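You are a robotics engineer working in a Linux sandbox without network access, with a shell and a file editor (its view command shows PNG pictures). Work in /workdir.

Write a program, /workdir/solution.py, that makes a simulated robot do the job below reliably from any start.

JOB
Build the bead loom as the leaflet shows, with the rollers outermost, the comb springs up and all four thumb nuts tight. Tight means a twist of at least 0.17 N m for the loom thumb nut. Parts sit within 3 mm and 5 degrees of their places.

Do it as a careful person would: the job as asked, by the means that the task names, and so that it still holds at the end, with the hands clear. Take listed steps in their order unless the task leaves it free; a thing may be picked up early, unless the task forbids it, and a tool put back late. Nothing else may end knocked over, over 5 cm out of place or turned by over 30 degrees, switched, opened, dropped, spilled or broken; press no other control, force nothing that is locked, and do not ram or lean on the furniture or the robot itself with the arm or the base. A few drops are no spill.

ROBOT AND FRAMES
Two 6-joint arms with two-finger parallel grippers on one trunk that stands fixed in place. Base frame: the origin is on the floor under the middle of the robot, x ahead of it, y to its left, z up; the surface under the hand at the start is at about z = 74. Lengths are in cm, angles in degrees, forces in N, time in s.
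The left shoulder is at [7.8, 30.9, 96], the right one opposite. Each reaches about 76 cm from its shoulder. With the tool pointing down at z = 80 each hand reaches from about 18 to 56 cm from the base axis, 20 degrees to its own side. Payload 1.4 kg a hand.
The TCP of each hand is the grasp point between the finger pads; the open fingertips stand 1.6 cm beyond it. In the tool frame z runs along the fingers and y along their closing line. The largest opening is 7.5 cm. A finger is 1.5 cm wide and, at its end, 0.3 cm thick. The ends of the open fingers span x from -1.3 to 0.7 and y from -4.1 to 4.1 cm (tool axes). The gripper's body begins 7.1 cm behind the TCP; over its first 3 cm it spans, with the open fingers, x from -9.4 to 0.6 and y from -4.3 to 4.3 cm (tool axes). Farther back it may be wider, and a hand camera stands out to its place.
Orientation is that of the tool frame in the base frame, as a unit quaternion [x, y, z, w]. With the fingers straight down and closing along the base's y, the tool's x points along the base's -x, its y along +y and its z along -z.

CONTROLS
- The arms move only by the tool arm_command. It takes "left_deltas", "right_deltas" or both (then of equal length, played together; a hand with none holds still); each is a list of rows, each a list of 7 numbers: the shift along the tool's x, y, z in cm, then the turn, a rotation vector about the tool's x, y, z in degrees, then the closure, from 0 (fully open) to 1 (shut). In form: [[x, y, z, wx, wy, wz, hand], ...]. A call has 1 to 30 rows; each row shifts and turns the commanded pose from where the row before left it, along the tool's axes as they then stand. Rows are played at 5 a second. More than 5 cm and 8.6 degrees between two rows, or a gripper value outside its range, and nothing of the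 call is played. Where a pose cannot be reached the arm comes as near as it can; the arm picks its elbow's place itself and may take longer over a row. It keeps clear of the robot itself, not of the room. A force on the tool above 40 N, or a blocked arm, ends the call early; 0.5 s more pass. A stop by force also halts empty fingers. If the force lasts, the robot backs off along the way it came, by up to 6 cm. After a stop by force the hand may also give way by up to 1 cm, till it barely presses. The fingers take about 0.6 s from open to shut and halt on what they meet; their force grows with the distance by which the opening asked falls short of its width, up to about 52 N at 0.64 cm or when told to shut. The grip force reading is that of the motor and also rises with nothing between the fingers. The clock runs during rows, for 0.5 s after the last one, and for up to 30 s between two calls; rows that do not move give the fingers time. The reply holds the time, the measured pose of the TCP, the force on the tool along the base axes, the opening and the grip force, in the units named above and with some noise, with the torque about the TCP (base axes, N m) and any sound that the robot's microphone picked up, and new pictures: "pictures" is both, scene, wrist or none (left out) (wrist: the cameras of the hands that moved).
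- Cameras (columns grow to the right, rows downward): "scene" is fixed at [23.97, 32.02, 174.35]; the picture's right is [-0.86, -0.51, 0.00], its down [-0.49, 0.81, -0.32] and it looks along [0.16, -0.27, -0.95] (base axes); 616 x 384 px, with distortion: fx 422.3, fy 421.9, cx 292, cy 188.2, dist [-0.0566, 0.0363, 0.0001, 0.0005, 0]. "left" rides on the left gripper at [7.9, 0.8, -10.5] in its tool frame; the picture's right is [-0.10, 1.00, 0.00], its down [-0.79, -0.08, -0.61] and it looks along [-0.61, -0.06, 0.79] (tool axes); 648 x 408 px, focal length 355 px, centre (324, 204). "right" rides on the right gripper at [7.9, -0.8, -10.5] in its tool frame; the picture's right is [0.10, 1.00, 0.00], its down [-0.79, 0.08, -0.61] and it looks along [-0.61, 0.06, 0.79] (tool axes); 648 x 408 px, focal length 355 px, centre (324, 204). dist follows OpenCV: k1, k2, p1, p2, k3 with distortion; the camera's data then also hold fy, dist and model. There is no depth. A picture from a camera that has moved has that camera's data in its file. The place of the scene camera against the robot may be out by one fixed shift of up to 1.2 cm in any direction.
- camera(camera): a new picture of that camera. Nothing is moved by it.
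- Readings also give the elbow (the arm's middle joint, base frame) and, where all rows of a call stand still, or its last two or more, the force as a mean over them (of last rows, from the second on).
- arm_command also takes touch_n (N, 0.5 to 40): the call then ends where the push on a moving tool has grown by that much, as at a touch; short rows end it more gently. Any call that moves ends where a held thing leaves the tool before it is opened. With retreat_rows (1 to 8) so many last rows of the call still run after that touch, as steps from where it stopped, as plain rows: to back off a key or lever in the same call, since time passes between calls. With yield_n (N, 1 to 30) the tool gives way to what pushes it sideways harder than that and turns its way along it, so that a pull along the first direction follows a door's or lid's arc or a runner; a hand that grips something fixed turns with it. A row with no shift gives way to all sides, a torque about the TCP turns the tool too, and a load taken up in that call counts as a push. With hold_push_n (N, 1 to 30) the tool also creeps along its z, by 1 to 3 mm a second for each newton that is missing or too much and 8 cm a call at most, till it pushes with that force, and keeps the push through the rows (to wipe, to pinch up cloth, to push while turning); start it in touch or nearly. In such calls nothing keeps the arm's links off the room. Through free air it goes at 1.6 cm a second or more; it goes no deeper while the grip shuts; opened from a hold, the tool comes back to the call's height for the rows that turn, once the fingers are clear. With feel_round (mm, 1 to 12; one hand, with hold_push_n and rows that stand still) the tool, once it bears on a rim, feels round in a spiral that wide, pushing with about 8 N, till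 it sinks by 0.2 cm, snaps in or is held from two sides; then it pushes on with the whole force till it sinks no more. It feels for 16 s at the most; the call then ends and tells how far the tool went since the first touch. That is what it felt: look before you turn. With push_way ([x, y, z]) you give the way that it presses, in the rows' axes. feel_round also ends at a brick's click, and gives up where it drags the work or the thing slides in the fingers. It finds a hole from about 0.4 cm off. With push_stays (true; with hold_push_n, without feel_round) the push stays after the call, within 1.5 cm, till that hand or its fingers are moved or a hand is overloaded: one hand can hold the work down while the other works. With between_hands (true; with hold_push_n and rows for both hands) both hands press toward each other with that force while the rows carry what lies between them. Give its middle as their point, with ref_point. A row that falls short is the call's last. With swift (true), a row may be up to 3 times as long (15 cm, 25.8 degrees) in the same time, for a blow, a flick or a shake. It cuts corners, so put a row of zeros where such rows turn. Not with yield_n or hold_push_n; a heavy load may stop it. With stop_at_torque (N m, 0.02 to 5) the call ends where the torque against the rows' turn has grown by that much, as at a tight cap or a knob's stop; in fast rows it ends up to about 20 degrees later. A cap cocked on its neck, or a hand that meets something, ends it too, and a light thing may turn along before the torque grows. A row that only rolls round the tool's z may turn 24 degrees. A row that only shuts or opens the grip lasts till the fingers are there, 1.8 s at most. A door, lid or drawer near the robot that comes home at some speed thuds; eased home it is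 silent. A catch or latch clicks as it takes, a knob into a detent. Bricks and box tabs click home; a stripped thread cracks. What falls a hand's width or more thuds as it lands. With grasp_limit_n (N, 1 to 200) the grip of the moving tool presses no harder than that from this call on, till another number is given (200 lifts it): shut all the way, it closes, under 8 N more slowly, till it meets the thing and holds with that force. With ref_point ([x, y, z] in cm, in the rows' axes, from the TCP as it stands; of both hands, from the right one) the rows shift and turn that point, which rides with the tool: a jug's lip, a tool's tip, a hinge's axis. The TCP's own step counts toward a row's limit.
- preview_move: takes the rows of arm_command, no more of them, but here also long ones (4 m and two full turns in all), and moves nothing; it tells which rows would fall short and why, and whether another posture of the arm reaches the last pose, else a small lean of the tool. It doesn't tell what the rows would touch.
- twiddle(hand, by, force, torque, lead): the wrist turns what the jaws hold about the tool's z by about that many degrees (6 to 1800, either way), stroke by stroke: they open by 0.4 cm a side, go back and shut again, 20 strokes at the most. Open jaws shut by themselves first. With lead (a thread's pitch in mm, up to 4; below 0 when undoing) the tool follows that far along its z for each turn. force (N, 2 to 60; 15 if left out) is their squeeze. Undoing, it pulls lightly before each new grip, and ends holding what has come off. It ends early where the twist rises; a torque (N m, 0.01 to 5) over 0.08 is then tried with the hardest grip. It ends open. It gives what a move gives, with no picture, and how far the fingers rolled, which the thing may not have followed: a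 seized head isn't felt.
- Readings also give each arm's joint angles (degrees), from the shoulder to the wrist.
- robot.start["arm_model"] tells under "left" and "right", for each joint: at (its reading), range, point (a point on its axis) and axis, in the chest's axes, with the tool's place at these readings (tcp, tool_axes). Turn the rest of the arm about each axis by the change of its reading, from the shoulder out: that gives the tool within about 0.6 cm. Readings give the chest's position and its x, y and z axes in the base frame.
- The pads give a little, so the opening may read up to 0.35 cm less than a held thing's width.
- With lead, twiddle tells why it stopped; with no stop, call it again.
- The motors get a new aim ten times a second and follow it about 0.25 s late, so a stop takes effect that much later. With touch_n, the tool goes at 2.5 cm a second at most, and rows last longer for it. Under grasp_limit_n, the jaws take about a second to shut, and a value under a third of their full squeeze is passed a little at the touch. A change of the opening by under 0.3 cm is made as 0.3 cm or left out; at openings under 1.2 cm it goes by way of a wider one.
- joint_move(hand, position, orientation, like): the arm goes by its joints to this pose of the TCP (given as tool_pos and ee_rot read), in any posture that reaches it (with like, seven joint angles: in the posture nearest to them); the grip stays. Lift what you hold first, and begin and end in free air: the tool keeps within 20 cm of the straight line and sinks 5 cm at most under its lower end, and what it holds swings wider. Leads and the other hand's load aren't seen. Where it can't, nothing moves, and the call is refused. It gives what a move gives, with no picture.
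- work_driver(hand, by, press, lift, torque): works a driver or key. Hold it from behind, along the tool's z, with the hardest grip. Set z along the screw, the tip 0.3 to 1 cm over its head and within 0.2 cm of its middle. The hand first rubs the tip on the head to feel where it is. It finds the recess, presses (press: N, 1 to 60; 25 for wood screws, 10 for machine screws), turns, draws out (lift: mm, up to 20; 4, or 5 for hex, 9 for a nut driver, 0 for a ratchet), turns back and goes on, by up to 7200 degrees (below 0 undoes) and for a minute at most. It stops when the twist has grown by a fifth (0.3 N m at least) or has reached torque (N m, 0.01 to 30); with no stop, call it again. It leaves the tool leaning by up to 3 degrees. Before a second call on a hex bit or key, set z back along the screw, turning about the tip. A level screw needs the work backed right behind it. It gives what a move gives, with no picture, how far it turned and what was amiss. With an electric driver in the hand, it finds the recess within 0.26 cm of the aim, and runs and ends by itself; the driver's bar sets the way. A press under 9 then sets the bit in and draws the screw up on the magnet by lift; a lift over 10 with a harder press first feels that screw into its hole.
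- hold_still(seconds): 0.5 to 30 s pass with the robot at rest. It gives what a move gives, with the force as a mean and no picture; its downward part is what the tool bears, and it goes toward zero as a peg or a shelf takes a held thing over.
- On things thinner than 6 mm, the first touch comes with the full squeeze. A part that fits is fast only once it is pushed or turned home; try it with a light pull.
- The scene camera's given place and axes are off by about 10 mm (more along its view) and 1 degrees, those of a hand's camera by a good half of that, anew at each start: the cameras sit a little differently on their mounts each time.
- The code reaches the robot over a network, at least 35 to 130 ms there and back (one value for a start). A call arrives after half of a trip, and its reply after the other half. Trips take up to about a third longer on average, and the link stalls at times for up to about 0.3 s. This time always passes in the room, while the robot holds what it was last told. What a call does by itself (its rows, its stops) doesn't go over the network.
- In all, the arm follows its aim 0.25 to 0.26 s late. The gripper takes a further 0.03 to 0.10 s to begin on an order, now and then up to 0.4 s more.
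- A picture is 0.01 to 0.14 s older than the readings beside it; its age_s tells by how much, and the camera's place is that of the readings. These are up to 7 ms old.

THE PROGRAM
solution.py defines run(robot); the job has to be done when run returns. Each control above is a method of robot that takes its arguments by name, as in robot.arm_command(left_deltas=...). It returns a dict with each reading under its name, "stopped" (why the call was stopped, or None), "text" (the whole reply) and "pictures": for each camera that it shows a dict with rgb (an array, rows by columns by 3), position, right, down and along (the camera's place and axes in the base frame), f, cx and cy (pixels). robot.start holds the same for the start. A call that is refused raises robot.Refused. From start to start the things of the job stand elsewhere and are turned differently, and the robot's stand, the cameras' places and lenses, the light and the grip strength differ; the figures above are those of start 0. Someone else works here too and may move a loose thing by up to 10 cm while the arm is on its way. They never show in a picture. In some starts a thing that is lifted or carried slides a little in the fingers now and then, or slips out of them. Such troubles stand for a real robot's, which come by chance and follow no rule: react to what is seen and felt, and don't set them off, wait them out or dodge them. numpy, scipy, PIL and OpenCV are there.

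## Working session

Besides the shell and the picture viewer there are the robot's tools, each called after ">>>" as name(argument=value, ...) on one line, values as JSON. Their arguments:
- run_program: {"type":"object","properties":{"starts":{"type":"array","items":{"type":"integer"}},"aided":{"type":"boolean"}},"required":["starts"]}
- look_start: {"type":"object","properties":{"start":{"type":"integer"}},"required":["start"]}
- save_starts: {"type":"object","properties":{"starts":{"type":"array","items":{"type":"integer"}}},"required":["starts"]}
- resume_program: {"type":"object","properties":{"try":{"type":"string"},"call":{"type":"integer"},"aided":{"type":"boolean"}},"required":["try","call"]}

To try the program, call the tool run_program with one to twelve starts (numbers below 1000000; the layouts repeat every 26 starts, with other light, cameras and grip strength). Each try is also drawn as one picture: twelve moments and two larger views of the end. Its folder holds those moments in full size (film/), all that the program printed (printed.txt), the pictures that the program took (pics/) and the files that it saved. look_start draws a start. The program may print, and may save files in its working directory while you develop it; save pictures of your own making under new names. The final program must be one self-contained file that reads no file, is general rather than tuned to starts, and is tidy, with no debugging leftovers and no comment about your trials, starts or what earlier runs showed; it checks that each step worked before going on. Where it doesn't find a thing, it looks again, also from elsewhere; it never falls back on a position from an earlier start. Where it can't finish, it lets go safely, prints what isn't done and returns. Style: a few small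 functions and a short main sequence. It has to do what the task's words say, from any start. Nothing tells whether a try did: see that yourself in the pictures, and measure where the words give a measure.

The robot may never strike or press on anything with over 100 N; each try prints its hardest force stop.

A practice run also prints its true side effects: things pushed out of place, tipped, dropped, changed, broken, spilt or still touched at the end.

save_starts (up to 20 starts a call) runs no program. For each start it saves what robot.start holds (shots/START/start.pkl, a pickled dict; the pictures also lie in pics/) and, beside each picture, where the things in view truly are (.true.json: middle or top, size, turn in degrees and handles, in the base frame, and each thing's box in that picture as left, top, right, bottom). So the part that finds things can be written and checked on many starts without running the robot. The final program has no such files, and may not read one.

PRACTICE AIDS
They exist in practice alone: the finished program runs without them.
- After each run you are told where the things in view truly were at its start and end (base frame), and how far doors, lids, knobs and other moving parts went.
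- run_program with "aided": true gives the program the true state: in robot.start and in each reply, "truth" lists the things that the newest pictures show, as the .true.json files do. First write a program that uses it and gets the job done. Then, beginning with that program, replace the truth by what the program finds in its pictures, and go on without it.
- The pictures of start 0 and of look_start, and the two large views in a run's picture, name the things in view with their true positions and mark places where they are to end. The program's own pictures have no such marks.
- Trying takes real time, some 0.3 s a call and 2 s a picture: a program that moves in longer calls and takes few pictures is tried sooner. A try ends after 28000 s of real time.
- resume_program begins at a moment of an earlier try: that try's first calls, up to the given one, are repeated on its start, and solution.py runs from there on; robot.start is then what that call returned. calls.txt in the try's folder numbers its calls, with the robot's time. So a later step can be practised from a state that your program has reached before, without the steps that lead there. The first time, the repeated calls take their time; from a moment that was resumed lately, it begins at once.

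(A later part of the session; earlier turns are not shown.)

```bash
cd /workdir; cat src/h_skills.py; cat dev/m6.py dev/hooks.py
```

```text
# ---------------------------------------------------------------- taking and putting

IN_HAND = (0.3, 0.05, 0.3, 0.7, 4.0, 0.7)
SLID_IN_HAND = (1.0, 0.1, 1.0, 2.0, 18.0, 2.0)
ON_LOOM = (0.15, 0.15, 0.4, 2.0, 2.0, 2.0)
AIMS = [(0, 0), (0, 0), (0, 0), (0, 0.1), (0, -0.1), (0.1, 0), (-0.1, 0)]


def locate_load(arm, view):
    """Finds anew how the hand holds its part."""
    part = arm.load
    if arm.gap < part.width - 0.6:
        raise Trouble(f"the {part.kind.name} has slipped out")
    best = Match(LEVEL)
    for spread in (IN_HAND, SLID_IN_HAND):
        match = view.locate(part.kind.shape, part.kind.colour, arm.tool @ part.held, spread, axes=arm.tool)
        best = match if match.score > best.score + 0.05 else best
        if best.good and best.edges > 0.75:
            break
    if best.good:
        part.held = inv(arm.tool) @ best.pose
    part.pose = arm.tool @ part.held


def take(bench, transfer):
    """Picks up the part, correcting the way down by what the hand's camera shows."""
    arm, part, kind = transfer.arm, transfer.part, transfer.part.kind
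    hold, gap = inv(part.pose) @ transfer.pick, transfer.gap
    entry = carry(part.pose, kind.shape.core)[:, Z].max() + 0.15 - carry(transfer.pick, hand_points(gap))[:, Z].min()
    margin = min((gap - transfer.width) / 2, MARGIN)

    def sight():
        planned, match = part.pose, bench.locate_part(arm.look(), part)
        if not match.good:
            bench.forget(part)
            raise Trouble(f"the {kind.name} is not where it was")
        part.pose = kind.nearest_alike(match.pose, planned)
        change = untwist(inv(planned) @ part.pose)
        if norm(change[:3]) > 1.5 or norm(change[3:]) > 10:
            raise Trouble(f"the {kind.name} lies otherwise than it seemed")
        return part.pose @ hold

    bench.use(arm)
    arm.set_gap(gap)
    arm.travel(raised(transfer.pick, HOVER), bench.bodies())
    arm.glide(raised(sight(), entry + 0.6), 0.5)
    pick = sight()
    arm.settle(raised(pick, entry), (0, 0, 1.6), margin / 3, 0.4, 6)
    if margin < 0.5:
        arm.sink(1.0)
    arm.glide(pick, 0.4)
    arm.settle(pick, within=0.14, tries=4)
    if norm(spot(arm.tool) - spot(pick)) > 0.5:
        raise Trouble(f"the fingers do not get round the {kind.name}")
    arm.rest()
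    arm.set_gap(0)
    if not -0.5 < arm.gap - transfer.width < 0.25:
        raise Trouble(f"the fingers missed the {kind.name}")
    held = inv(arm.tool) @ pick @ transfer.held
    arm.load, part.width, part.held = part, arm.gap, shift(y=-carry(held, kind.shape.centre)[0, Y]) @ held
    arm.glide(shift(z=2.5) @ arm.tool, 0.5)


def height_over(arm, goal):
    return (arm.tool @ arm.load.held)[Z, 3] - goal[Z, 3]


def foot_of(arm):
    """The lowest point of the load's middle line, in the tool's frame."""
    part = arm.load
    pose = arm.tool @ part.held
    return carry(inv(arm.tool), np.r_[spot(pose)[:2], carry(pose, part.kind.shape.corners)[:, Z].min()])[0]


def lower(arm, goal, entry, push):
    """From just above its entry, lowers the load till it goes no further under that push."""
    foot, force = foot_of(arm), 2
    arm.sink(height_over(arm, goal) - entry + 0.35)
    for _ in range(24):
        height = height_over(arm, goal)
        if height > entry - 0.25:
            arm.bear(force, foot)
        else:
            arm.press(shift(z=max(height - 0.6, -0.3)) @ goal @ inv(arm.load.held), force, foot)
        if height_over(arm, goal) > height - 0.1:
            force += 4
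            if force > (push if height < entry - 0.25 else min(push, 10)):
                return


def insert(bench, arm, seat):
    """Brings the load down into its seat on the loom."""
    part, kind = arm.load, arm.load.kind

    def sight():
        view = arm.look()
        locate_load(arm, view)
        return kind.nearest_alike(bench.locate_loom(view, part.body) @ seat, part.pose)

    goal = bench.base @ seat
    for _ in range(3):
        arm.travel(shift(z=min(kind.entries[0] + 1.5, HOVER)) @ goal @ inv(part.held), bench.bodies())
        goal = sight()
        if norm(spot(goal)[:2] - spot(part.pose)[:2]) < 1.2:
            break
    for aim in AIMS:
        entry = max([e for e in kind.entries if e < height_over(arm, goal) + 0.3], default=kind.entries[0])
        arm.glide(shift(z=entry + 0.5) @ goal @ inv(part.held), 0.4)
        for _ in range(4):
            goal = sight()
            if arm.settle(shift(*aim, entry) @ goal @ inv(part.held), foot_of(arm), kind.within, 0.3, 8) == 0:
                break
        lower(arm, goal, entry, kind.push)
        goal = sight()
        if height_over(arm, goal) < kind.drop:
            return
    raise Trouble(f"the {kind.name} does not go into its place")


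def let_go(arm):
    """Opens the fingers a little and draws the hand off."""
    part = arm.load
    arm.rest()
    arm.set_gap(approach_gap(part.width))
    part.pose, part.held, arm.load = arm.tool @ part.held, None, None
    arm.glide(raised(arm.tool, 3.0), 0.5)


def set_down(bench, arm, pose):
    """Sets the load down on a free top."""
    part = arm.load
    arm.travel(shift(z=2.0) @ pose @ inv(part.held), bench.bodies())
    locate_load(arm, arm.look())
    arm.glide(shift(z=0.8) @ pose @ inv(part.held), 0.4)
    arm.settle(pose @ inv(part.held), foot_of(arm), 0.2, 0.6, 4)
    lower(arm, pose, 0.5, 5)
    let_go(arm)


def sits(bench, view, part, seat):
    """Whether the picture shows the part in that seat; where it shows it, is noted."""
    goal = bench.locate_loom(view) @ part.kind.seats[seat]
    part.pose = goal
    match = bench.locate_part(view, part, ON_LOOM)
    if not match.good:
        return False
    part.pose = part.kind.nearest_alike(match.pose, goal)
    error = untwist(inv(goal) @ part.pose)
    return norm(error[:3]) < 0.25 and norm(error[3:]) < 4


def put(bench, transfer):
    """Fits the held part in its seat, and checks by the camera that it stays there."""
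    arm, part = transfer.arm, transfer.part
    insert(bench, arm, inv(bench.base) @ transfer.goal)
    let_go(arm)
    if not sits(bench, arm.look(), part, transfer.seat):
        raise Trouble(f"the {part.kind.name} does not sit right")
    part.seat, part.pose = transfer.seat, bench.base @ part.kind.seats[transfer.seat]
    arm.rise()


def recover(bench):
    """After trouble: leaves the working hand empty and up, and finds again what has gone astray."""
    arm = bench.working
    part = arm.load
    if part is None:
        arm.set_gap(approach_gap(arm.gap) if arm.closure == 1 else arm.gap)
    elif arm.gap < part.width - 0.6:
        part.pose, arm.load = arm.tool @ part.held, None
        bench.forget(part)
    arm.rise()
    arm.resync()
    bench.find_loom()
    if arm.load:
        set_down(bench, arm, plan_set_down(bench, arm))
        arm.rise()


def fit_all(bench, kind, fit=put):
    """Fits every part of a kind; whatever goes wrong is cleared up and planned anew."""
    troubled = False
    for _ in range(len(kind.seats) + 12):
        try:
            if troubled:
                recover(bench)
            troubled = False
            if not bench.free_seats(kind):
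                return True
            if bench.lost_at is not None or not bench.loose(kind):
                bench.survey()
            transfer = plan_next(bench, kind)
            take(bench, transfer)
            if transfer.seat is None:
                set_down(bench, transfer.arm, transfer.goal)
                transfer.arm.rise()
            else:
                fit(bench, transfer)
                bench.troubles = 0
        except Trouble as trouble:
            print(f"{kind.name}: {trouble}")
            troubled, bench.troubles = True, bench.troubles + 1
    return not bench.free_seats(kind)
def main(robot):
    b=Bench(robot)
    for a in b.arms: a.resync()
    b.park(b.arms[1])
    for a in b.arms:
        b.calibrate(a); log(a.name,a.errors,untwist(a.mount))
    checkpoint(b); b.survey(); show(b); checkpoint(b)
    for kind in KINDS[:4]:
        if not fit_all(b,kind,put): break
    checkpoint(b)
# ---- dev hooks
import pickle,time,traceback,os
np.set_printoptions(precision=2,suppress=True,linewidth=200)
LOG=open('log.txt','w'); T0=time.time(); CALLS=[0]; SIM=[0]; VIEWS=[]
import builtins
def log(*a): builtins.print('[%d %.0fs]'%(CALLS[0],SIM[0]),*a,file=LOG,flush=True)
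def fmt(T): return '%s'%untwist(T)
NAMES={id(v):k for k,v in list(globals().items()) if isinstance(v,Shape)}
class Spy:
    def __init__(s,r): s.r=r; s.start=r.start; s.Refused=r.Refused; s.truth=r.start.get('truth')
    def __getattr__(s,n):
        def f(**k):
            try: d=getattr(s.r,n)(**k)
            except s.r.Refused as e: CALLS[0]+=1; log('REFUSED',n,e); raise
            CALLS[0]+=1; SIM[0]=d.get('time',SIM[0]); s.truth=d.get('truth') or s.truth
            t=d['text']; extra=[l for l in t.split("\n") if not l.startswith(("time:","left_","right_","chest","picture","stops so"))and l.strip() and "joints allow a turn" not in l]
            if d.get('stopped') or (extra and n!='camera'): log('TEXT',n,d.get('stopped'),extra)
            return d
        return f
_vinit=View.__init__
def vinit(s,picture,eye,hand,mat):
    _vinit(s,picture,eye,hand,mat); s.n=len(VIEWS); VIEWS.append(1)
    pickle.dump(dict(pic={k:(cv2.imencode('.png',v)[1] if k=='rgb' else v) for k,v in picture.items()},eye=eye,tool=hand[0][1],gap=2*abs((inv(hand[0][1])@hand[1][1])[1,3]),mat=mat),open('v%03d.pkl'%s.n,'wb'))
View.__init__=vinit
MATCHES=[]
_locate=View.locate
def locate(s,shape,colour,guess,spread,bodies=(),axes=None):
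    m=_locate(s,shape,colour,guess,spread,bodies,axes); MATCHES.append((s.n,NAMES.get(id(shape),'FRAME'),guess,m.pose,m.seen,m.edges,m.colour,spread))
    if traceback.extract_stack()[-2].name!='find_on_patch': log('  v%d'%s.n,NAMES.get(id(shape),'FRAME'),'n%d e%.2f c%.2f'%(m.seen,m.edges,m.colour),'at',spot(m.pose),'d',spot(m.pose)-spot(guess),untwist(m.pose@inv(guess))[3:])
    return m
View.locate=locate
_fop=find_on_patch
def find_on_patch(view,shape,colour,pixels,*a,**k):
    m=_fop(view,shape,colour,pixels,*a,**k); log('  v%d patch'%view.n,NAMES.get(id(shape)),len(pixels),'n%d e%.2f c%.2f'%(m.seen,m.edges,m.colour),fmt(m.pose)); return m
_settle=Arm.settle
def settle(s,*a,**k):
    c=CALLS[0]; r=_settle(s,*a,**k); log('  settle in %d'%r,'miss',s.misses(a[0],*[(a[i+1] if len(a)>i+1 else k.get(n,d)) for i,(n,d) in enumerate([('point',(0,0,0)),('within',.05),('above',0)])])[0]); return r
Arm.settle=settle
def snapshot(b):
    return dict(calls=CALLS[0],arms=[{k:v for k,v in vars(a).items() if k not in('robot','reply','load')} for a in b.arms],loads=[b.parts.index(a.load) if a.load else None for a in b.arms],
        fixed={k:v for k,v in vars(b).items() if k not in('arms','parts','working')},working=b.working and b.working.name,
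        parts=[(KINDS.index(p.kind),{k:v for k,v in vars(p).items() if k!='kind'}) for p in b.parts])
def checkpoint(b,tag=''):
    pickle.dump(snapshot(b),open('state%04d.pkl'%CALLS[0],'wb')); pickle.dump(MATCHES,open('matches.pkl','wb')); log('CHECKPOINT',tag,'real %.0f cpu %.0f'%(time.time()-T0,time.process_time()))
def restore(robot,S):
    b=Bench(robot); vars(b).update(S['fixed']); b.parts=[Part(KINDS[k],**v) for k,v in S['parts']]; CALLS[0]=S['calls']
    for a,v,l in zip(b.arms,S['arms'],S['loads']): vars(a).update(v); a.load=None if l is None else b.parts[l]
    b.working={a.name:a for a in b.arms}.get(S['working']); return b
def show(b):
    log('base',fmt(b.base),'rack',b.rack is not None and fmt(b.rack),'tray',b.tray is not None and fmt(b.tray))
    for p in b.parts: log('   ',p.kind.name,p.seat,carry(p.pose,p.kind.shape.centre)[0],untwist(p.pose)[3:])
PLAYS=[]
_play=Arm.play
def play(s,commands,closures=None,**o):
    c0,m0=s.command.copy(),s.motors.copy(); r=_play(s,commands,closures,**o); PLAYS.append((CALLS[0],s.name,c0,m0,np.array(commands),s.motors.copy(),s.reply['time'],s.reply[s.name+'_contact_force'],traceback.extract_stack()[-2].name,{k:v for k,v in s.reply.items() if k not in('pictures','text','truth')})); return r
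Arm.play=play
def rep(arm,tag,goal=None,foot=np.eye(4)):
    r=arm.reply; log('  ',tag,'F',np.array(r[arm.name+'_contact_force']),'gap',arm.gap,'lag',arm.command-arm.motors,
      *(() if goal is None else ('off',spot(arm.tool@arm.load.held@foot)-spot(goal@foot),untwist(arm.tool@arm.load.held@inv(goal))[3:])))
def traced(name,before=None,after=None):
    f=globals()[name]
    def g(*a,**k):
        log(name.upper(),*(before(*a) if before else ()))
        try: r=f(*a,**k)
        except Trouble as t: log('TROUBLE in',name,t); raise
        if after: after(r,*a)
        return r
    globals()[name]=g
traced('plan_next',None,lambda t,b,k:log('  plan',k.name,t.arm.name,'seat',t.seat,'cost %.1f'%t.cost,'w',t.width,'pick',spot(t.pick),t.pick[:3,2],'put z',(t.goal@inv(t.part.pose)@t.pick)[:3,2]))
traced('take',None,lambda r,b,t:(rep(t.arm,'taken'),checkpoint(b,'taken')))
traced('put',None,lambda r,b,t:checkpoint(b,'put'))
traced('lower',lambda arm,goal,*a:('off',spot(arm.tool@arm.load.held)-spot(goal),untwist(arm.tool@arm.load.held@inv(goal))[3:]))
for n in ('recover','set_down','let_go','plan_regrip'): traced(n)
_ho=height_over
def height_over(arm,goal):
    h=_ho(arm,goal)
    if height_over.last!=CALLS[0]: height_over.last=CALLS[0]; log('   ',PLAYS[-1][8],'h %.2f'%h,'xy',(spot(arm.tool@arm.load.held)-spot(goal))[:2],untwist(arm.tool@arm.load.held@inv(goal))[3:],'F',np.array(arm.reply[arm.name+'_contact_force']))
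    return h
height_over.last=0
TROUBLES=[0,4]
_rec=recover
def recover(b):
    TROUBLES[0]+=1; checkpoint(b,'trouble')
    if TROUBLES[0]>=TROUBLES[1]: raise SystemError('too many troubles')
    return _rec(b)
def print(*a): log('PRINT',*a)
```

```bash
cd /workdir; cat src/c_vision.py src/d_hand.py
```

```text
# ---------------------------------------------------------------- vision

def colour_masks(rgb, mat):
    """Where each colour shows, judged against the colour of the green mat, and that colour."""
    light = np.log(cv2.GaussianBlur(rgb, (0, 0), 0.9) + 4)
    red, blue = light[..., 0] - light[..., 1], light[..., 2] - light[..., 1]
    green = (red < -0.07) & (blue < -0.08) & (rgb[..., 1] > 40)
    if green.mean() > 0.02:
        mat = np.median(light[green], 0)
    red, blue = red - mat[0] + mat[1], blue - mat[2] + mat[1]
    bright = (light - mat).max(2)
    warmth = blue + 1.35 * red
    return mat, {
        "blue": blue - red > 0.55,
        "red": red + 0.5 * blue > 0.75,
        "yellow": blue < -0.56,
        "wood": (red > 0.44) & (warmth < 0.55) & (blue > -0.56),
        "brown": (red > 0.37) & (red < 0.75) & (warmth > 0.55) & (bright < 0.3),
        "grey": (abs(red - 0.19) < 0.11) & (abs(blue - 0.2) < 0.13) & (bright < 0.4),
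        "black": (abs(red - 0.19) < 0.11) & (abs(blue - 0.2) < 0.13) & (bright < -0.2),
    }


def sample(image, pixels):
    flat = pixels.reshape(len(pixels), -1, 2).astype(np.float32)
    values = cv2.remap(image, flat[..., 0], flat[..., 1], cv2.INTER_LINEAR, borderMode=cv2.BORDER_REPLICATE)
    return values.reshape(pixels.shape[:-1] + image.shape[2:])


@dataclass
class Match:
    """A body fitted to a picture: how much of it shows, and how well its edges and colour agree."""
    pose: np.ndarray
    seen: int = 0
    edges: float = 0.0
    colour: float = 0.0
    information: np.ndarray = None

    @property
    def score(self):
        return self.edges * self.colour * self.seen / (self.seen + 8)

    @property
    def good(self):
        return self.seen >= 12 and self.edges > 0.55 and self.colour > 0.6


class View:
    """A picture from a hand's camera, whose pose is `eye`; `hand` lists the bodies of that hand."""

    def __init__(self, picture, eye, hand, mat):
        rgb = picture["rgb"].astype(np.float32)
        self.eye, self.hand = eye, hand
        self.focal, self.middle = picture["f"], np.array([picture["cx"], picture["cy"]]) - 0.5
        self.size = np.array(rgb.shape[1::-1])
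        self.image = np.sqrt(cv2.GaussianBlur(rgb, (0, 0), 0.7) + 4) * 20
        self.mat, self.masks = colour_masks(rgb, mat)
        self.masks["black"] &= ~self.cover(hand, 3)
        self.masks["any wood"] = self.masks["wood"] | self.masks["brown"]
        self._blurred = {}

    def project(self, points):
        local = (points - spot(self.eye)) @ self.eye[:3, :3]
        return local[..., :2] / np.maximum(local[..., 2:], 0.3) * self.focal + self.middle

    def on_plane(self, pixels, height):
        rays = rotate(self.eye, np.c_[(pixels - self.middle) / self.focal, np.ones(len(pixels))])
        return spot(self.eye) + rays * (height - self.eye[Z, 3]) / np.minimum(rays[:, 2:], -1e-3)

    def cover(self, bodies, margin=0):
        """The pixels that the bodies take up."""
        mask = np.zeros(self.size[::-1], np.uint8)
        for shape, pose in bodies:
            for piece in shape.pieces:
                outline = cv2.convexHull((self.project(carry(pose, piece)) * 8).astype(np.int32))
                cv2.fillConvexPoly(mask, outline, 1, shift=3)
        return cv2.dilate(mask, np.ones((2 * margin + 1,) * 2)) > 0

    def shows(self, points, bodies):
        """Which points lie in the picture and behind none of the bodies."""
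        pixels = self.project(points)
        shown = ((pixels > 3) & (pixels < self.size - 4)).all(1) & ((points - spot(self.eye)) @ self.eye[:3, Z] > 3)
        for shape, pose in [*self.hand, *bodies]:
            back = inv(pose)
            shown[shown] = ~shape.hides(carry(back, points[shown]), spot(back @ self.eye), 0.12)
        return shown

    def visible_edges(self, shape, pose, bodies):
        """Indices of the edge samples that show, and which of them lie on the outline."""
        eye = spot(inv(pose) @ self.eye)
        points, normals = shape.edges[:, :3], shape.edges[:, 6:].reshape(-1, 2, 3)
        facing = (normals * unit(eye - points)[:, None]).sum(2)
        outline = facing[:, 0] * facing[:, 1] < 0
        crease = ((normals[:, 0] * normals[:, 1]).sum(1) < 0.5) | shape.on_rim
        index = np.flatnonzero(outline | (crease & (facing.min(1) > 0.12)))
        index = index[~shape.hides(points[index], eye, -0.02)]
        index = index[self.shows(carry(pose, points[index]), bodies)]
        return index, outline[index]

    def edge_pixels(self, edges, pose):
        """Pixels of edge samples and the normals there, pointing out of the body."""
        pixels = self.project(carry(pose, edges[:, :3]))
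        along = unit(self.project(carry(pose, edges[:, :3] + 0.01 * edges[:, 3:6])) - pixels)
        outward = self.project(carry(pose, edges[:, :3] + 0.01 * (edges[:, 6:9] + edges[:, 9:]))) - pixels
        normals = along[:, ::-1] * [1, -1]
        return pixels, normals * np.where((normals * outward).sum(1, keepdims=True) < 0, -1, 1)

    def nearest_edges(self, pixels, normals, reach):
        """Offset along each normal to the most marked edge near by, and its contrast."""
        offsets = np.arange(-reach - 1, reach + 1.1, 0.5)
        line = pixels[:, None] + offsets[:, None] * normals[:, None]
        profile = sum(sample(self.image, line + k * normals[:, None, ::-1] * [1, -1]) for k in (-1.2, 0, 1.2)) / 3
        slope, offsets = norm(profile[:, 2:] - profile[:, :-2], axis=2), offsets[1:-1]
        peaks = np.where((slope[:, 1:-1] >= slope[:, :-2]) & (slope[:, 1:-1] > slope[:, 2:]), slope[:, 1:-1], 0)
        best = (peaks ** 0.5 * np.exp(-0.5 * (offsets[1:-1] / reach) ** 2)).argmax(1) + 1
        before, peak, after = (slope[np.arange(len(best)), best + k] for k in (-1, 0, 1))
        fine = np.clip(0.25 * (before - after) / np.minimum(before - 2 * peak + after, -1e-6), -0.5, 0.5)
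        return offsets[best] + fine, np.where(peaks.max(1) > 0, peak, 0)

    def blurred(self, colour, blur):
        if (colour, blur) not in self._blurred:
            self._blurred[colour, blur] = cv2.GaussianBlur(self.masks[colour].astype(np.float32), (0, 0), blur)
        return self._blurred[colour, blur]

    def colour_share(self, shape, colour, pose, bodies):
        points = carry(pose, shape.core)
        points = points[self.shows(points, [*bodies, *((trim, pose) for trim in shape.trim)])]
        return sample(self.blurred(colour, 0.5), self.project(points)).mean() if len(points) else 0.0

    def search(self, shape, colour, guess, frame, spread, bodies):
        """The steps from the guess, in the frame's axes, that lay the outline best on the coloured patch."""
        step, width = np.zeros(6), np.array(spread, float)
        scale = self.focal / norm(spot(guess) - spot(self.eye))
        for count in (2500, 800, 400):
            pose = about(frame, twist(step)) @ guess
            index, outline = self.visible_edges(shape, pose, bodies)
            edges = shape.edges[index[outline & shape.coloured[index]]]
            if len(edges) < 8:
                break
            edges = edges[::1 + len(edges) // 120]
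            normals = self.edge_pixels(edges, pose)[1]
            blur = np.clip(np.round(0.3 * scale * max(width[:3].max(), 0.01 * shape.radius * width[3:].max())), 1, 12)
            steps = step + RANDOM.normal(size=(count, 6)) * width
            pixels = self.project(carry(about(frame, twist(steps)) @ guess, edges[:, :3]))
            mask = self.blurred(colour, blur)
            score = (sample(mask, pixels - blur * normals) - sample(mask, pixels + blur * normals)).mean(1)
            score -= 0.004 * ((steps / (np.array(spread) + 1e-6)) ** 2).sum(1)
            step, width = steps[score.argmax()], width * 0.35
        return step

    def refine(self, shape, colour, guess, frame, spread, bodies, step, reaches=(4, 3, 2, 2)):
        """Fits the body's edges to those of the picture, starting a step away from the guess."""
        prior = np.diag(1 / (np.array(spread) + 1e-4) ** 2)
        nudges = np.vstack([np.zeros(6), np.eye(6) * 1e-3])
        for reach in reaches:
            pose = about(frame, twist(step)) @ guess
            index, outline = self.visible_edges(shape, pose, bodies)
            if len(index) < 8:
                return Match(guess)
            edges = shape.edges[index]
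            pixels, normals = self.edge_pixels(edges, pose)
            offsets, contrast = self.nearest_edges(pixels, normals, reach)
            moved = self.project(carry(about(frame, twist(step + nudges)) @ guess, edges[:, :3]))
            slopes = ((moved[1:] - moved[0]) * normals).sum(2).T / 1e-3
            trust = np.clip((contrast - 4) / 12, 0, 1) * np.where(outline | shape.on_rim[index], 1, 0.4)
            change = np.zeros(6)
            for _ in range(6):
                misses = offsets - slopes @ change
                weights = trust / (1 + (misses / (reach / 4)) ** 2)
                information = slopes.T @ (weights[:, None] * slopes)
                change = np.linalg.solve(information + prior, slopes.T @ (weights * offsets) - prior @ step)
            step = step + change
        pose = about(frame, twist(step)) @ guess
        sure = outline | shape.on_rim[index]
        agree = ((abs(misses) < 1) & (contrast > 6))[sure].sum() / max(sure.sum(), 1)
        share = self.colour_share(shape, colour, pose, bodies) if colour else 1.0
        return Match(pose, sure.sum(), agree, share, information)

    def locate(self, shape, colour, guess, spread, bodies=(), axes=None):
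        """Finds a body near a guess. The spread is the doubt in shift and turn, along the axes of a pose or the world's."""
        frame = np.eye(4) if axes is None else axes.copy()
        frame[:3, 3] = carry(guess, shape.centre)[0]
        bodies = [(other, pose) for other, pose in bodies if self.may_hide(other, pose, frame, shape.radius)]
        best = self.refine(shape, colour, guess, frame, spread, bodies, np.zeros(6))
        for _ in range(3):
            if best.edges > 0.9 and best.colour > 0.8:
                break
            step = self.search(shape, colour, guess, frame, spread, bodies)
            match = self.refine(shape, colour, guess, frame, spread, bodies, step)
            best = match if match.score > best.score + 0.01 else best
        return best

    def may_hide(self, shape, pose, target, radius):
        ray, away = spot(target) - spot(self.eye), carry(pose, shape.centre)[0] - spot(self.eye)
        return norm(away - ray * np.clip(away @ ray / (ray @ ray), 0, 1)) < shape.radius + radius + 2


# ---------------------------------------------------------------- the hand

OPEN = 7.5


def finger(side):
    """A finger whose pad lies at y = 0 and whose back is towards that side."""
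    tip = [(0.65, 0, 1.6), (0.65, 0.3, 1.6), (-0.81, 0, 1.6), (-0.81, 0.3, 1.6)]
    knee = [(0.62, 0.05, -1.0), (0.62, 0.72, -1.0), (-2.93, 0.1, -1.0), (-2.93, 0.6, -1.0)]
    root = [(0.6, 0.15, -4.6), (0.6, 2.21, -4.6), (-5.87, 0.23, -4.6), (-5.87, 2.0, -4.6)]
    pieces = [np.array(tip + knee), np.array(knee + root), box((-9, 0.7), (0.1, 2.45), (-7.1, -4.6))]
    return Shape([piece * [1, side, 1] for piece in pieces], step=0.45)


FINGERS = {side: finger(side) for side in (-1, 1)}
PALM = Shape([box((-9.4, 0.8), 4.8, (-10.1, -6.4))], step=1.5)
WRIST_POINTS = np.vstack([box((6.6, 10.2), 2.4, (-13, -9)), box(8.4, 0.1, (-11, -10))[4:],
                          rod(4.5, -26, -11, 8) - [4.4, 0, 0]])


def hand_bodies(tool, gap):
    return [(PALM, tool)] + [(shape, tool @ shift(y=side * gap / 2)) for side, shape in FINGERS.items()]


def hand_points(gap):
    """Points all over the hand and its camera, in the tool's frame."""
    clouds = [carry(pose, np.vstack([shape.corners, shape.edges[shape.edges[:, Z] > -1.5, :3], shape.edges[::4, :3]]))
              for shape, pose in hand_bodies(np.eye(4), gap)]
    return np.vstack(clouds + [WRIST_POINTS])


def finger_outline(gap, camera_y):
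    """The fingers' edges that stand out against the table in the hand's own camera."""
    lines = []
    for side in (-1, 1):
        edges = [((0.63, 0.31, 1.45), (0.63, 0.72, -0.85)), ((0.63, 0.72, -1.0), (0.64, 2.21, -4.6)),
                 ((0.63, 0.05, 1.6), (0.63, 0.26, 1.6))]
        if gap / 2 - side * camera_y > 0.6:
            edges += [((-0.83, 0.01, 1.59), (-5.67, 0.23, -4.46)), ((0.63, 0.01, 1.6), (-0.83, 0.01, 1.59))]
        for ends in edges:
            start, end = (np.array(ends) + [0, gap / 2, 0]) * [1, side, 1]
            lines.append(edge_samples(start, end, np.zeros(3), np.zeros(3), 0.25))
    return np.vstack(lines)


def fit_camera_mount(views, gaps, mount):
    """The camera's pose in the tool's frame, from pictures of the fingers at several gaps."""
    outlines = [finger_outline(gap, mount[Y, 3]) for gap in gaps]

    def pixels(steps, view, outline):
        return view.project(carry(view.eye @ inv(twist(steps) @ mount), outline[:, :3]))

    def nearness(view):
        contrast = norm(np.dstack(np.gradient(cv2.GaussianBlur(view.image, (0, 0), 1), axis=(0, 1))), axis=2)
        grey = cv2.dilate(view.masks["grey"].astype(np.uint8), np.ones((7, 7)))
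        return cv2.distanceTransform(((contrast < 4) | (grey == 0)).astype(np.uint8), cv2.DIST_L2, 3)

    spread = np.array([0.6, 0.6, 0.6, 0.7, 0.7, 0.7])
    maps, best = [nearness(view) for view in views], None
    for _ in range(4):
        step = np.zeros(6)
        for width, limit in ((1, 20), (0.4, 8), (0.15, 4)):
            steps = step + RANDOM.normal(size=(2500, 6)) * spread * width
            cost = sum(np.minimum(sample(near, pixels(steps, view, outline)), limit).mean(1)
                       for near, view, outline in zip(maps, views, outlines))
            step = steps[cost.argmin()]
        for reach in (6, 4, 3, 2, 2):
            found = []
            for view, outline in zip(views, outlines):
                places, normals = view.edge_pixels(outline, view.eye @ inv(twist(step) @ mount))
                offsets, contrast = view.nearest_edges(places, normals, reach)
                found.append((view, outline[contrast > 8], (places + offsets[:, None] * normals)[contrast > 8], normals[contrast > 8]))
            fit = least_squares(lambda s: np.concatenate([((pixels(s, v, o) - p) * n).sum(1) for v, o, p, n in found] + [0.2 * s / spread]),
                                step, loss="cauchy", f_scale=reach / 5)
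            step = fit.x
        share = (abs(fit.fun[:-6]) < 0.7).sum() / sum(map(len, outlines))
        if best is None or share > best[0]:
            best = share, twist(step) @ mount
        if share > 0.8:
            break
    return best
```

```bash
cd /workdir; cat src/f_plan.py src/g_bench.py
```

```text
# ---------------------------------------------------------------- planning

ROBOT_STAND = Shape([box((-10, 12.5), 45, (60, 90))], step=20)
HOVER = 4.0
MARGIN = 0.75
REGRIP_COST = 5.0
AWKWARD_PICKS = [(0.6, 0.35, 0), (2, MARGIN, 20), (2, MARGIN, -20), (3.5, MARGIN, 40), (3.5, MARGIN, -40)]   # cost, margin, skew


def clearance(clouds, bodies, enough=1.0):
    """The least distance, up to `enough`, between each cloud of points and the bodies."""
    least = np.full(clouds.shape[:-1], enough)
    lows, highs = clouds.min((0, 1)), clouds.max((0, 1))
    for shape, pose in bodies:
        corners = carry(pose, shape.corners)
        low, high = corners.min(0) - enough, corners.max(0) + enough
        if (low < highs).all() and (high > lows).all():
            near = ((clouds > low) & (clouds < high)).all(-1)
            least[near] = np.minimum(least[near], shape.distances(carry(inv(pose), clouds[near])).min(-1))
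    return least.min(-1)


def way_up(tool):
    """The steepest direction in which the hand can draw off without its pads touching the part."""
    closing = tool[..., :3, Y]
    return unit([0, 0, 1] - closing * closing[..., 2:])


def raised(tool, height):
    return shift(*np.moveaxis(way_up(tool) * height, -1, 0)) @ tool


def approach_gap(width, margin=MARGIN):
    return np.minimum(width + 2 * margin, OPEN)


@dataclass
class Holds:
    """For each way to hold a part: its cost, the tool's pose, the gap on the way in, and the part's pose in the hand."""
    costs: np.ndarray
    tools: np.ndarray
    gaps: np.ndarray
    held: np.ndarray

    def improve(self, other, extra):
        better = other.costs + extra < self.costs
        self.costs[better] = other.costs[better] + extra
        self.tools[better], self.gaps[better], self.held[better] = other.tools[better], other.gaps[better], other.held[better]


def posture_costs(arm, tools, least_room):
    """How awkward it is for the arm to come down to these poses."""
    lean = angle_between(tools[..., :3, Z], np.array([0, 0, -1]))
    usable = (lean < 66) & (abs(tools[..., Z, Y]) < 0.45)
    room = np.full(lean.shape, -99.0)
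    room[usable] = np.minimum(*[joint_room(arm.angles_for(raised(tools[usable], h))) for h in (0, HOVER)])
    costs = (lean / 40) ** 2 + 2 * np.clip(1 - room / 14, 0, 1) ** 2 + 6 * tools[..., Z, Y] ** 2
    return np.where(room < least_room, np.inf, costs)


def holds_on(arm, part, bodies, least_room, margin=MARGIN, skew=0):
    """The holds of an arm on a part. With a skew the fingers come down askew, and turn the part as they shut."""
    kind = part.kind
    square = part.pose @ kind.alike[:, None] @ kind.holds
    tools = about(shift(*np.moveaxis(spot(square @ shift(z=1.1)), -1, 0)), turn(Z, skew)) @ square
    gaps = approach_gap(kind.widths, margin + abs(skew) / 30)
    floor = min(TABLE, carry(part.pose, kind.shape.corners)[:, Z].min())
    costs = posture_costs(arm, tools, least_room)
    costs[costs > np.sort(costs, 0)[:12][-1]] = np.inf
    for gap in set(gaps):
        chosen = np.isfinite(costs) & (gaps == gap)
        if chosen.any():
            clouds = carry(tools[chosen], hand_points(gap))
            free = clearance(clouds, bodies + [part.body] * (skew != 0))
            above = clouds[..., Z].min(1) - floor
            tight = 3 * np.clip(1 - free / 0.6, 0, 1) ** 2 + np.clip(1 - above / 0.3, 0, 1)
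            costs[chosen] += np.where((free > 0.05) & (above > 0.1), tight, np.inf)
    best = costs.argmin(0), np.arange(len(gaps))
    return Holds(costs[best], tools[best], gaps, inv(square[best]) @ part.pose)


def picks_of(arm, part, bodies):
    """The holds on a part that lies somewhere, with the ones that are harder to take where it lies awkwardly."""
    holds = holds_on(arm, part, bodies, 2.0)
    for extra, margin, skew in AWKWARD_PICKS:
        if (holds.costs + part.kind.costs).min() > extra + 0.5:
            holds.improve(holds_on(arm, part, bodies, 2.0, margin, skew), extra)
    return holds


@dataclass
class Transfer:
    """One pick and one put with the same hold. Without a seat, the part is only set down for a new hold."""
    arm: Arm
    part: Part
    width: float
    gap: float
    pick: np.ndarray    # the tool's pose at the part
    held: np.ndarray    # the part's pose in the hand
    goal: np.ndarray    # the part's pose in the end
    seat: int
    cost: float


def best_transfer(bench, part, tables, place, seat=None):
    """The cheapest direct transfer between two places. After trouble, chance has a share in the choice."""
    options = []
    for arm in bench.arms:
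        picks, puts = tables(arm, part), tables(arm, place)
        costs = picks.costs + puts.costs + part.kind.costs
        i = (costs + bench.troubles * RANDOM.uniform(0, 0.5, len(costs))).argmin()
        options.append(Transfer(arm, part, part.kind.widths[i], picks.gaps[i], picks.tools[i], picks.held[i],
                                puts.tools[i] @ picks.held[i], seat, costs[i] + bench.troubles * RANDOM.uniform(0, 0.7)))
    return min(options, key=lambda transfer: transfer.cost)


def table_of_holds(bench, bodies_for):
    """A function that gives an arm's holds on a part or at a place, and works each out only once."""
    @functools.cache
    def tables(arm, part):
        if part in bench.parts:
            return picks_of(arm, part, bodies_for(part))
        return holds_on(arm, part, bodies_for(part), 5.0)
    return tables


def plan_next(bench, kind):
    """The transfer to make next so that all loose parts of a kind get to their seats most easily."""
    parts = sorted(bench.loose(kind), key=lambda part: part.pose[X, 3])
    if not parts:
        raise Trouble(f"no loose {kind.name} is to be seen")
    seats = {seat: Part(kind, bench.base @ kind.seats[seat]) for seat in bench.free_seats(kind)}
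    now = table_of_holds(bench, lambda part: bench.bodies(part) if part in parts else bench.bodies(*parts))
    later = table_of_holds(bench, lambda part: bench.bodies(*parts))

    def cost(part, seat, tables):
        ends = sum(min(tables(arm, end).costs.min() for arm in bench.arms) for end in (part, seats[seat]))
        return min(best_transfer(bench, part, tables, seats[seat]).cost, ends + REGRIP_COST, 99)

    def rest(part, seat):
        others = [other for other in parts if other is not part]
        return min(sum(cost(*pair, later) for pair in zip(others, order))
                   for order in itertools.permutations(set(seats) - {seat}))

    open_seats = [seat for seat in seats if seat < 2 or seat - 2 not in seats]
    in_the_way = [part for part in parts if bench.over_base(spot(part.pose))]
    part, seat = min(itertools.product(in_the_way or parts, open_seats),
                     key=lambda pair: cost(*pair, now) + rest(*pair) + 0.05 * parts.index(pair[0]))
    direct = best_transfer(bench, part, now, seats[seat], seat)
    if direct.cost < REGRIP_COST:
        return direct
    return plan_regrip(bench, part, seats[seat], direct)


def plan_regrip(bench, part, seated, direct):
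    """The first transfer of the cheapest chain of transfers from where the part lies to its seat."""
    tables = table_of_holds(bench, lambda _: bench.bodies(part))
    kind, best = part.kind, direct
    for rests in (kind.rests[:1], kind.rests):
        stops = [Part(kind, pose) for pose in bench.free_places(part, rests)]
        to_go = {stop: best_transfer(bench, stop, tables, seated).cost for stop in stops}
        if len(rests) > 1:
            good = [stop for stop in stops if np.isfinite(to_go[stop])]
            to_go = {stop: min([to_go[stop]] + [best_transfer(bench, stop, tables, other).cost + to_go[other] + REGRIP_COST / 2
                                                for other in good]) for stop in stops}
        for stop in stops:
            first = best_transfer(bench, part, tables, stop)
            first.cost += to_go[stop] + REGRIP_COST / 2
            best = min(best, first, key=lambda transfer: transfer.cost)
        if np.isfinite(best.cost):
            return best
    raise Trouble(f"no way to bring a {kind.name} to its place")


def plan_set_down(bench, arm):
    """A free place for the load, as the hand now holds it."""
    part = arm.load
    poses = (np.array(bench.free_places(part, part.kind.rests)).reshape(-1, 1, 4, 4) @ part.kind.alike).reshape(-1, 4, 4)
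    tools = poses @ inv(part.held)
    costs = posture_costs(arm, tools, 2.0)
    for index in costs.argsort()[:np.isfinite(costs).sum()]:
        cloud = carry(tools[index:index + 1], hand_points(approach_gap(part.width)))
        if cloud[..., Z].min() > TABLE and clearance(cloud, bench.bodies())[0] > 0:
            return poses[index]
    raise Trouble(f"no place to set the {part.kind.name} down")


# ---------------------------------------------------------------- what lies on the bench

LYING = (0.5, 0.5, 0.25, 1.0, 1.0, 6.0)
CALIBRATION_VIEWS = [  # place on the base, then yaw from the arm's heading, pitch, roll and distance
    (0, 2, 0, 15, 0, 34), (0, 9, 55, 5, 0, 27), (0, 10, -60, 8, 0, 25), (2, -8, 0, 40, 0, 27),
    (0, -6, -35, 28, 15, 29), (-1, 11, 10, -3, -15, 24), (0, 3, 40, 30, -12, 24), (0, 11, -15, 25, 20, 23)]
SURVEY_VIEWS = [  # place relative to the base, on the arm's own side, and yaw from the arm's heading
    (-2, 31, 0), (11, 26, 0), (13, 8, 0), (-4, 42, -30), (-11, 12, -35), (7, 38, 25), (13, 15, -45),
    (-9, 28, 50), (-6, 52, 0), (13, 0, 35), (0, 22, -60), (-11, 0, 0), (4, 44, -50), (15, 22, 45)]


def viewpoint(arm, target, yaw, pitch, roll, distance, bodies):
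    """A reachable pose, near the one asked for, whose camera sees the target just clear of the fingertips."""
    heading = np.degrees(np.arctan2(*(np.array(target) - spot(arm.shoulder))[1::-1]))
    yaws, pitches, distances = np.meshgrid(np.arange(-60, 61, 15), np.arange(-30, 41, 5), np.arange(-3, 16, 3))
    change = ((yaws / 30) ** 2 + (pitches / 12) ** 2 + (distances / 6) ** 2).ravel()
    sight = spot(arm.mount) + (distance + distances.reshape(-1, 1)) * [-0.43, 0, 0.9]
    poses = shift(*target) @ pointing(heading + yaw + yaws.ravel(), pitch + pitches.ravel(), roll) @ shift(*-sight.T)
    usable = np.flatnonzero(joint_room(arm.angles_for(poses)) > 3)
    for index in usable[change[usable].argsort()]:
        cloud = carry(poses[index:index + 1], arm.points())
        if cloud[..., Z].min() > SAFE_HEIGHT - 1 and clearance(cloud, bodies, 3.0)[0] > 2.9:
            return poses[index]
    return None


def patches(mask, least):
    """The pixels of each connected patch of a mask, the largest first."""
    closed = cv2.morphologyEx(mask.astype(np.uint8), cv2.MORPH_CLOSE, np.ones((5, 5)))
    count, labels = cv2.connectedComponents(cv2.morphologyEx(closed, cv2.MORPH_OPEN, np.ones((3, 3))))
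    found = [np.argwhere(labels == label)[:, ::-1] for label in np.flatnonzero(np.bincount(labels.ravel()) >= least) if label]
    return sorted(found, key=len, reverse=True)


def find_on_patch(view, shape, colour, pixels, rests, height, bodies, spread=(0.6, 0.6, 0.4, 1.5, 1.5, 8)):
    """The best match of a body to a coloured patch, over its ways to lie on a top of that height."""
    best, mask = Match(LEVEL), view.blurred(colour, 1)
    unknown = view.cover([*view.hand, *bodies]) & ~view.masks[colour]
    mask = np.where(unknown, 0.5, mask).astype(np.float32)
    for rank, rest in enumerate(rests):
        middle = carry(rest, shape.centre)[0]
        places = view.on_plane(pixels[RANDOM.integers(len(pixels), size=(1500, 2))].mean(1), height + middle[Z])
        poses = shift(places[:, X], places[:, Y], height) @ turn(Z, RANDOM.uniform(0, 360, 1500)) @ shift(*-middle[:2]) @ rest
        fill = sample(mask, view.project(carry(poses, shape.core))).mean(1)
        for pose in poses[np.argsort(-fill)[:4]]:
            match = view.locate(shape, colour, pose, spread, bodies)
            if match.score > best.score + 0.05 * (rank > 0):
                best = match
            if best.edges > 0.85 and best.colour > 0.85 and shape is not CHEEK:
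                break
    return best


class Bench:
    """The two arms, and what they know of the things on the table."""

    def __init__(self, robot):
        self.arms = [Arm(robot, "left"), Arm(robot, "right")]
        self.base = self.room = self.rack = self.tray = None
        self.parts, self.working, self.lost_at, self.troubles = [], None, None, 0

    def loose(self, kind):
        return [part for part in self.parts if part.kind is kind and part.seat is None]

    def free_seats(self, kind):
        taken = {part.seat for part in self.parts if part.kind is kind}
        return [seat for seat in range(len(kind.seats)) if seat not in taken]

    def bodies(self, *without):
        fixed = [(ROBOT_STAND, LEVEL), (ROOM, self.room), (BASE, self.base), (RACK, self.rack), (TRAY, self.tray)]
        parts = [part.body for part in self.parts if part not in without and part.held is None]
        return [(shape, pose) for shape, pose in fixed if pose is not None] + parts

    def forget(self, part):
        self.parts.remove(part)
        self.lost_at = np.r_[spot(part.pose)[:2], TABLE]

    def over_base(self, point, margin=0):
        return (abs(carry(inv(self.base), point)[0, :2]) < BASE.corners.max(0)[:2] + margin).all()

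    def free_places(self, part, rests):
        """Poses in which a part could be set down, on the base or before it, clear of all else."""
        tops = [(0, y, BASE_TOP) for y in (-4, 4)] + [(-11.5, y, 0) for y in (-6, 6)]
        yaws = [0] if part.kind is NUTS else np.arange(0, 360 / len(part.kind.alike[:2]), 30)
        shape, poses = part.kind.shape, []
        for (x, y, z), yaw, rest in itertools.product(tops, yaws, rests):
            pose = self.base @ shift(x, y, z) @ turn(Z, yaw) @ shift(*-carry(rest, shape.centre)[0, :2]) @ rest
            cloud = carry(pose, np.vstack([shape.corners, shape.edges[::3, :3]]))
            others = [body for body in self.bodies(part) if z == 0 or body[0] is not BASE]
            on_top = abs(carry(inv(self.base), cloud)[:, X] - x).max() < (5.5 if z else 4)
            if on_top and clearance(cloud[None], others, 1.5)[0] > 1.2:
                poses.append(pose)
        return poses

    def use(self, arm):
        """Makes this the working arm, and gets the other out of its way."""
        if self.working is not arm:
            if self.working is not None:
                self.park(self.working)
            self.working = arm

    def park(self, arm):
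        arm.travel(arm.pose_at(FOLDED * [arm.side, 1, 1, 1, 1, 1]), self.bodies())

    def view_from(self, arm, target, yaw=0, pitch=10, roll=0, distance=33):
        pose = viewpoint(arm, target, yaw, pitch, roll, distance, self.bodies())
        if pose is None:
            return None
        self.use(arm)
        arm.travel(pose, self.bodies())
        return arm.look()

    def find_base(self, arm):
        """Looks over the middle of the table till the base shows, and fits the camera to the fingers there."""
        for x, y, yaw in [(43, 7, 0), (43, 7, 25), (40, 14, 0), (46, 0, 0), (43, 7, -25)]:
            target = (x, y, TABLE) if self.base is None else spot(self.base)
            view = self.view_from(arm, target, yaw * arm.side + 20 * arm.side, 15, 0, 42)
            if view is None:
                continue
            arm.set_gap(2.6)
            narrow, gap = arm.look(), arm.gap
            arm.set_gap(OPEN)
            share, mount = fit_camera_mount([view, narrow], [arm.gap, gap], arm.mount)
            if share < 0.6:
                continue
            arm.mount = mount
            view = arm.look()
            matches = [find_on_patch(view, BASE, "wood", pixels, [LEVEL], TABLE, [], (1.5, 1.5, 1.5, 3, 3, 4))
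                       for pixels in patches(view.masks["wood"], 6000)[:2]]
            match = max(matches, key=lambda m: m.score, default=Match(LEVEL))
            if match.edges > 0.75 and match.seen > 100 and match.colour > 0.7:
                pose = match.pose @ HALF_TURN[int(match.pose[X, X] < 0)]
                return view, pose
        raise Trouble("the base is not to be seen")

    def calibrate(self, arm):
        """Learns the arm's errors from pictures of the base, taken from all round."""
        view, pose = self.find_base(arm)
        if self.base is None:
            self.base = self.room = level(pose, TABLE)
        sightings = []

        def note(view, match):
            spread = inv(match.information + np.eye(6) * 0.01) * 0.12 + np.diag(np.repeat([0.04, 0.07], 3) ** 2)
            sightings.append((arm.angles, inv(view.eye) @ match.pose @ shift(*BASE.centre), np.linalg.cholesky(inv(spread)).T))
            angles, seen, weights = map(np.array, zip(*sightings))

            def misses(errors):
                expected = inv(arm.pose_at(angles, errors) @ arm.mount) @ self.base @ shift(*BASE.centre)
                return (weights @ untwist(inv(seen) @ expected)[..., None]).ravel()
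            fit = least_squares(lambda e: np.r_[np.arcsinh(misses(e) / 3) * 3, e / DOUBT], arm.errors)
            arm.errors = fit.x

        note(view, view.locate(BASE, "wood", pose, (1, 1, 1, 2, 2, 2), axes=pose))
        for extra, (x, y, yaw, pitch, roll, distance) in itertools.product((0, 20), CALIBRATION_VIEWS):
            if len(sightings) > len(CALIBRATION_VIEWS):
                break
            target = spot(self.base @ shift(x, y * arm.side, BASE_TOP))
            view = self.view_from(arm, target, (yaw + extra) * arm.side, pitch, roll * arm.side, distance)
            doubt = max(0.3, 2.0 / len(sightings))
            match = view and view.locate(BASE, "wood", self.base, np.repeat([doubt, 1.5 * doubt], 3), axes=self.base)
            if match and match.edges > 0.8 and match.seen > 60:
                note(view, match)
        if len(sightings) < 5:
            raise Trouble("the base shows too badly to calibrate by")

    def on_table(self, point):
        x, y, z = carry(inv(self.room), point)[0]
        return -17.5 < x < 26 and x + abs(y) < 63 and abs(y) < 68 and -1 < z < 8

    def missing(self):
        return [kind for kind in KINDS if sum(part.kind is kind for part in self.parts) < len(kind.seats)]

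    def locate_part(self, view, part, spread=LYING):
        """Fits a part near its known pose; a cheek is also tried end for end."""
        ways = HALF_TURN if part.kind is CHEEKS else [LEVEL]
        first, *flipped = [view.locate(part.kind.shape, part.kind.colour, part.pose @ way, spread, self.bodies(part)) for way in ways]
        return max([first] + [match for match in flipped if match.edges > first.edges + 0.04], key=lambda match: match.edges)

    def locate_loom(self, view, *hiding):
        """The pose of the base with its cheeks as this picture shows it. All that is on it is moved to match."""
        cheeks = [part for part in self.parts if part.kind is CHEEKS and part.seat is not None]
        loom = loom_shape(tuple(part.seat for part in cheeks))
        others = [part.body for part in self.parts if part.held is None and part not in cheeks]
        for spread in [(0.3, 0.3, 0.3, 0.5, 0.5, 1.0), (1.5, 1.5, 0.3, 0.5, 0.5, 4), (5, 5, 0.3, 0.5, 0.5, 12)]:
            match = view.locate(loom, "wood", self.base, spread, [*others, *hiding], axes=self.base)
            if match.good and match.edges > 0.55 + 0.05 * spread[0]:
                moved = level(match.pose, TABLE)
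                for part in self.parts:
                    if part.held is None and self.over_base(spot(part.pose)):
                        part.pose = moved @ inv(self.base) @ part.pose
                self.base = moved
                return match.pose
        raise Trouble("the loom is not where it was")

    def find_loom(self):
        """Looks at the whole loom from above, from one side after another, till it shows."""
        for yaw in (0, 35, -35, 60, -60):
            view = self.view_from(self.working, spot(self.base), yaw, 15, 0, 38)
            with contextlib.suppress(Trouble):
                if view:
                    return self.locate_loom(view)
        raise Trouble("the loom is not to be seen")

    def find_holder(self, view, shape, colour, side):
        """The rack or the tray, on its side of the base."""
        pixels = np.argwhere(cv2.morphologyEx(view.masks["brown"].astype(np.uint8), cv2.MORPH_OPEN, np.ones((3, 3))))[:, ::-1]
        x, y, _ = carry(inv(self.room), view.on_plane(pixels, TABLE + 1.5)).T
        pixels = pixels[(abs(x) < 16) & (y * side > 18) & (y * side < 50)]
        if len(pixels) < 1200:
            return None
        match = find_on_patch(view, shape, colour, pixels, [LEVEL], TABLE, self.bodies(), (1.0, 1.0, 0.15, 0.3, 0.3, 5))
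        whole = view.shows(carry(match.pose, shape.core), []).mean() > 0.85
        return match.pose if whole and match.edges > (0.5 if shape is TRAY else 0.3) and match.seen > 60 else None

    def note_holders(self, view):
        if self.tray is None:
            self.tray = self.find_holder(view, TRAY, "brown", -1)
        if self.rack is None and (rack := self.find_holder(view, FULL_RACK, "any wood", 1)) is not None:
            cheeks = [Part(CHEEKS, rack @ slot) for slot in RACK_SLOTS]
            self.rack, self.parts = rack, self.parts + cheeks
            for _ in range(2):
                matches = [self.locate_part(view, cheek, (0.4, 0.4, 0.15, 0.3, 0.3, 2)) for cheek in cheeks]
                for cheek, match in zip(cheeks, matches):
                    cheek.pose = match.pose
                self.rack = shift(*np.mean([spot(cheek.pose) for cheek in cheeks] - spot(self.rack @ RACK_SLOTS), 0)) @ self.rack
            if not all(match.good for match in matches) or np.mean([match.edges for match in matches]) < 0.8:
                self.rack, self.parts = None, self.parts[:-4]

    def note_parts(self, view, least_share):
        """Adds the parts that were not known and of which the picture shows that share."""
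        for kind in self.missing():
            if kind is CHEEKS and self.rack is None:
                continue
            known = [part.body for part in self.parts if part.kind is kind] + [(BASE, self.base)] * (kind is CHEEKS)
            found = patches(view.masks[kind.colour] & ~view.cover(known, 5), 120)[:8]
            while found and kind in self.missing():
                pixels = found.pop(0)
                place = view.on_plane(pixels.mean(0)[None], TABLE + 1)
                if not self.on_table(place):
                    continue
                heights = [0.0] + [0.75] * (kind in (ROLLERS, COMBS)) + [BASE_TOP] * int(self.over_base(place[0], 2.5))
                match = max((find_on_patch(view, kind.shape, kind.colour, pixels, kind.rests, TABLE + height, self.bodies()) for height in heights),
                            key=lambda match: match.score)
                share = view.shows(carry(match.pose, kind.shape.core), []).mean()
                if match.good and match.edges > 0.8 * least_share and share >= least_share and self.is_new(kind, match.pose):
                    self.parts.append(Part(kind, match.pose))
                    rest = pixels[~view.cover([self.parts[-1].body], 5)[pixels[:, 1], pixels[:, 0]]]
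                    found += [rest] * (len(rest) > 150)

    def is_new(self, kind, pose):
        core = carry(pose, kind.shape.core)
        inside = [(shape.distances(carry(inv(other), core)).min(1) < 0).mean() for shape, other in self.bodies() if shape is not TRAY]
        return self.on_table(spot(pose)[None]) and max(inside) < 0.3

    def survey(self):
        """Looks over the table, from one place after another, till every part is known."""
        near, self.lost_at = self.lost_at, None
        views = [(arm, spot(self.room @ shift(x, y * arm.side)), yaw * arm.side)
                 for group in (SURVEY_VIEWS[:3], SURVEY_VIEWS[3:]) for arm in self.arms[::-1] for x, y, yaw in group]
        if near is not None:
            views.sort(key=lambda view: norm(view[1] - near))
            views = [(self.working, near, yaw) for yaw in (0, 40, -40)] + views
        for count, (arm, target, yaw) in enumerate(views * 2):
            if not self.missing():
                return
            view = self.view_from(arm, target, yaw)
            if view:
                self.note_parts(view, 0.85 if count < len(views) else 0.5)
                self.note_holders(view)
```

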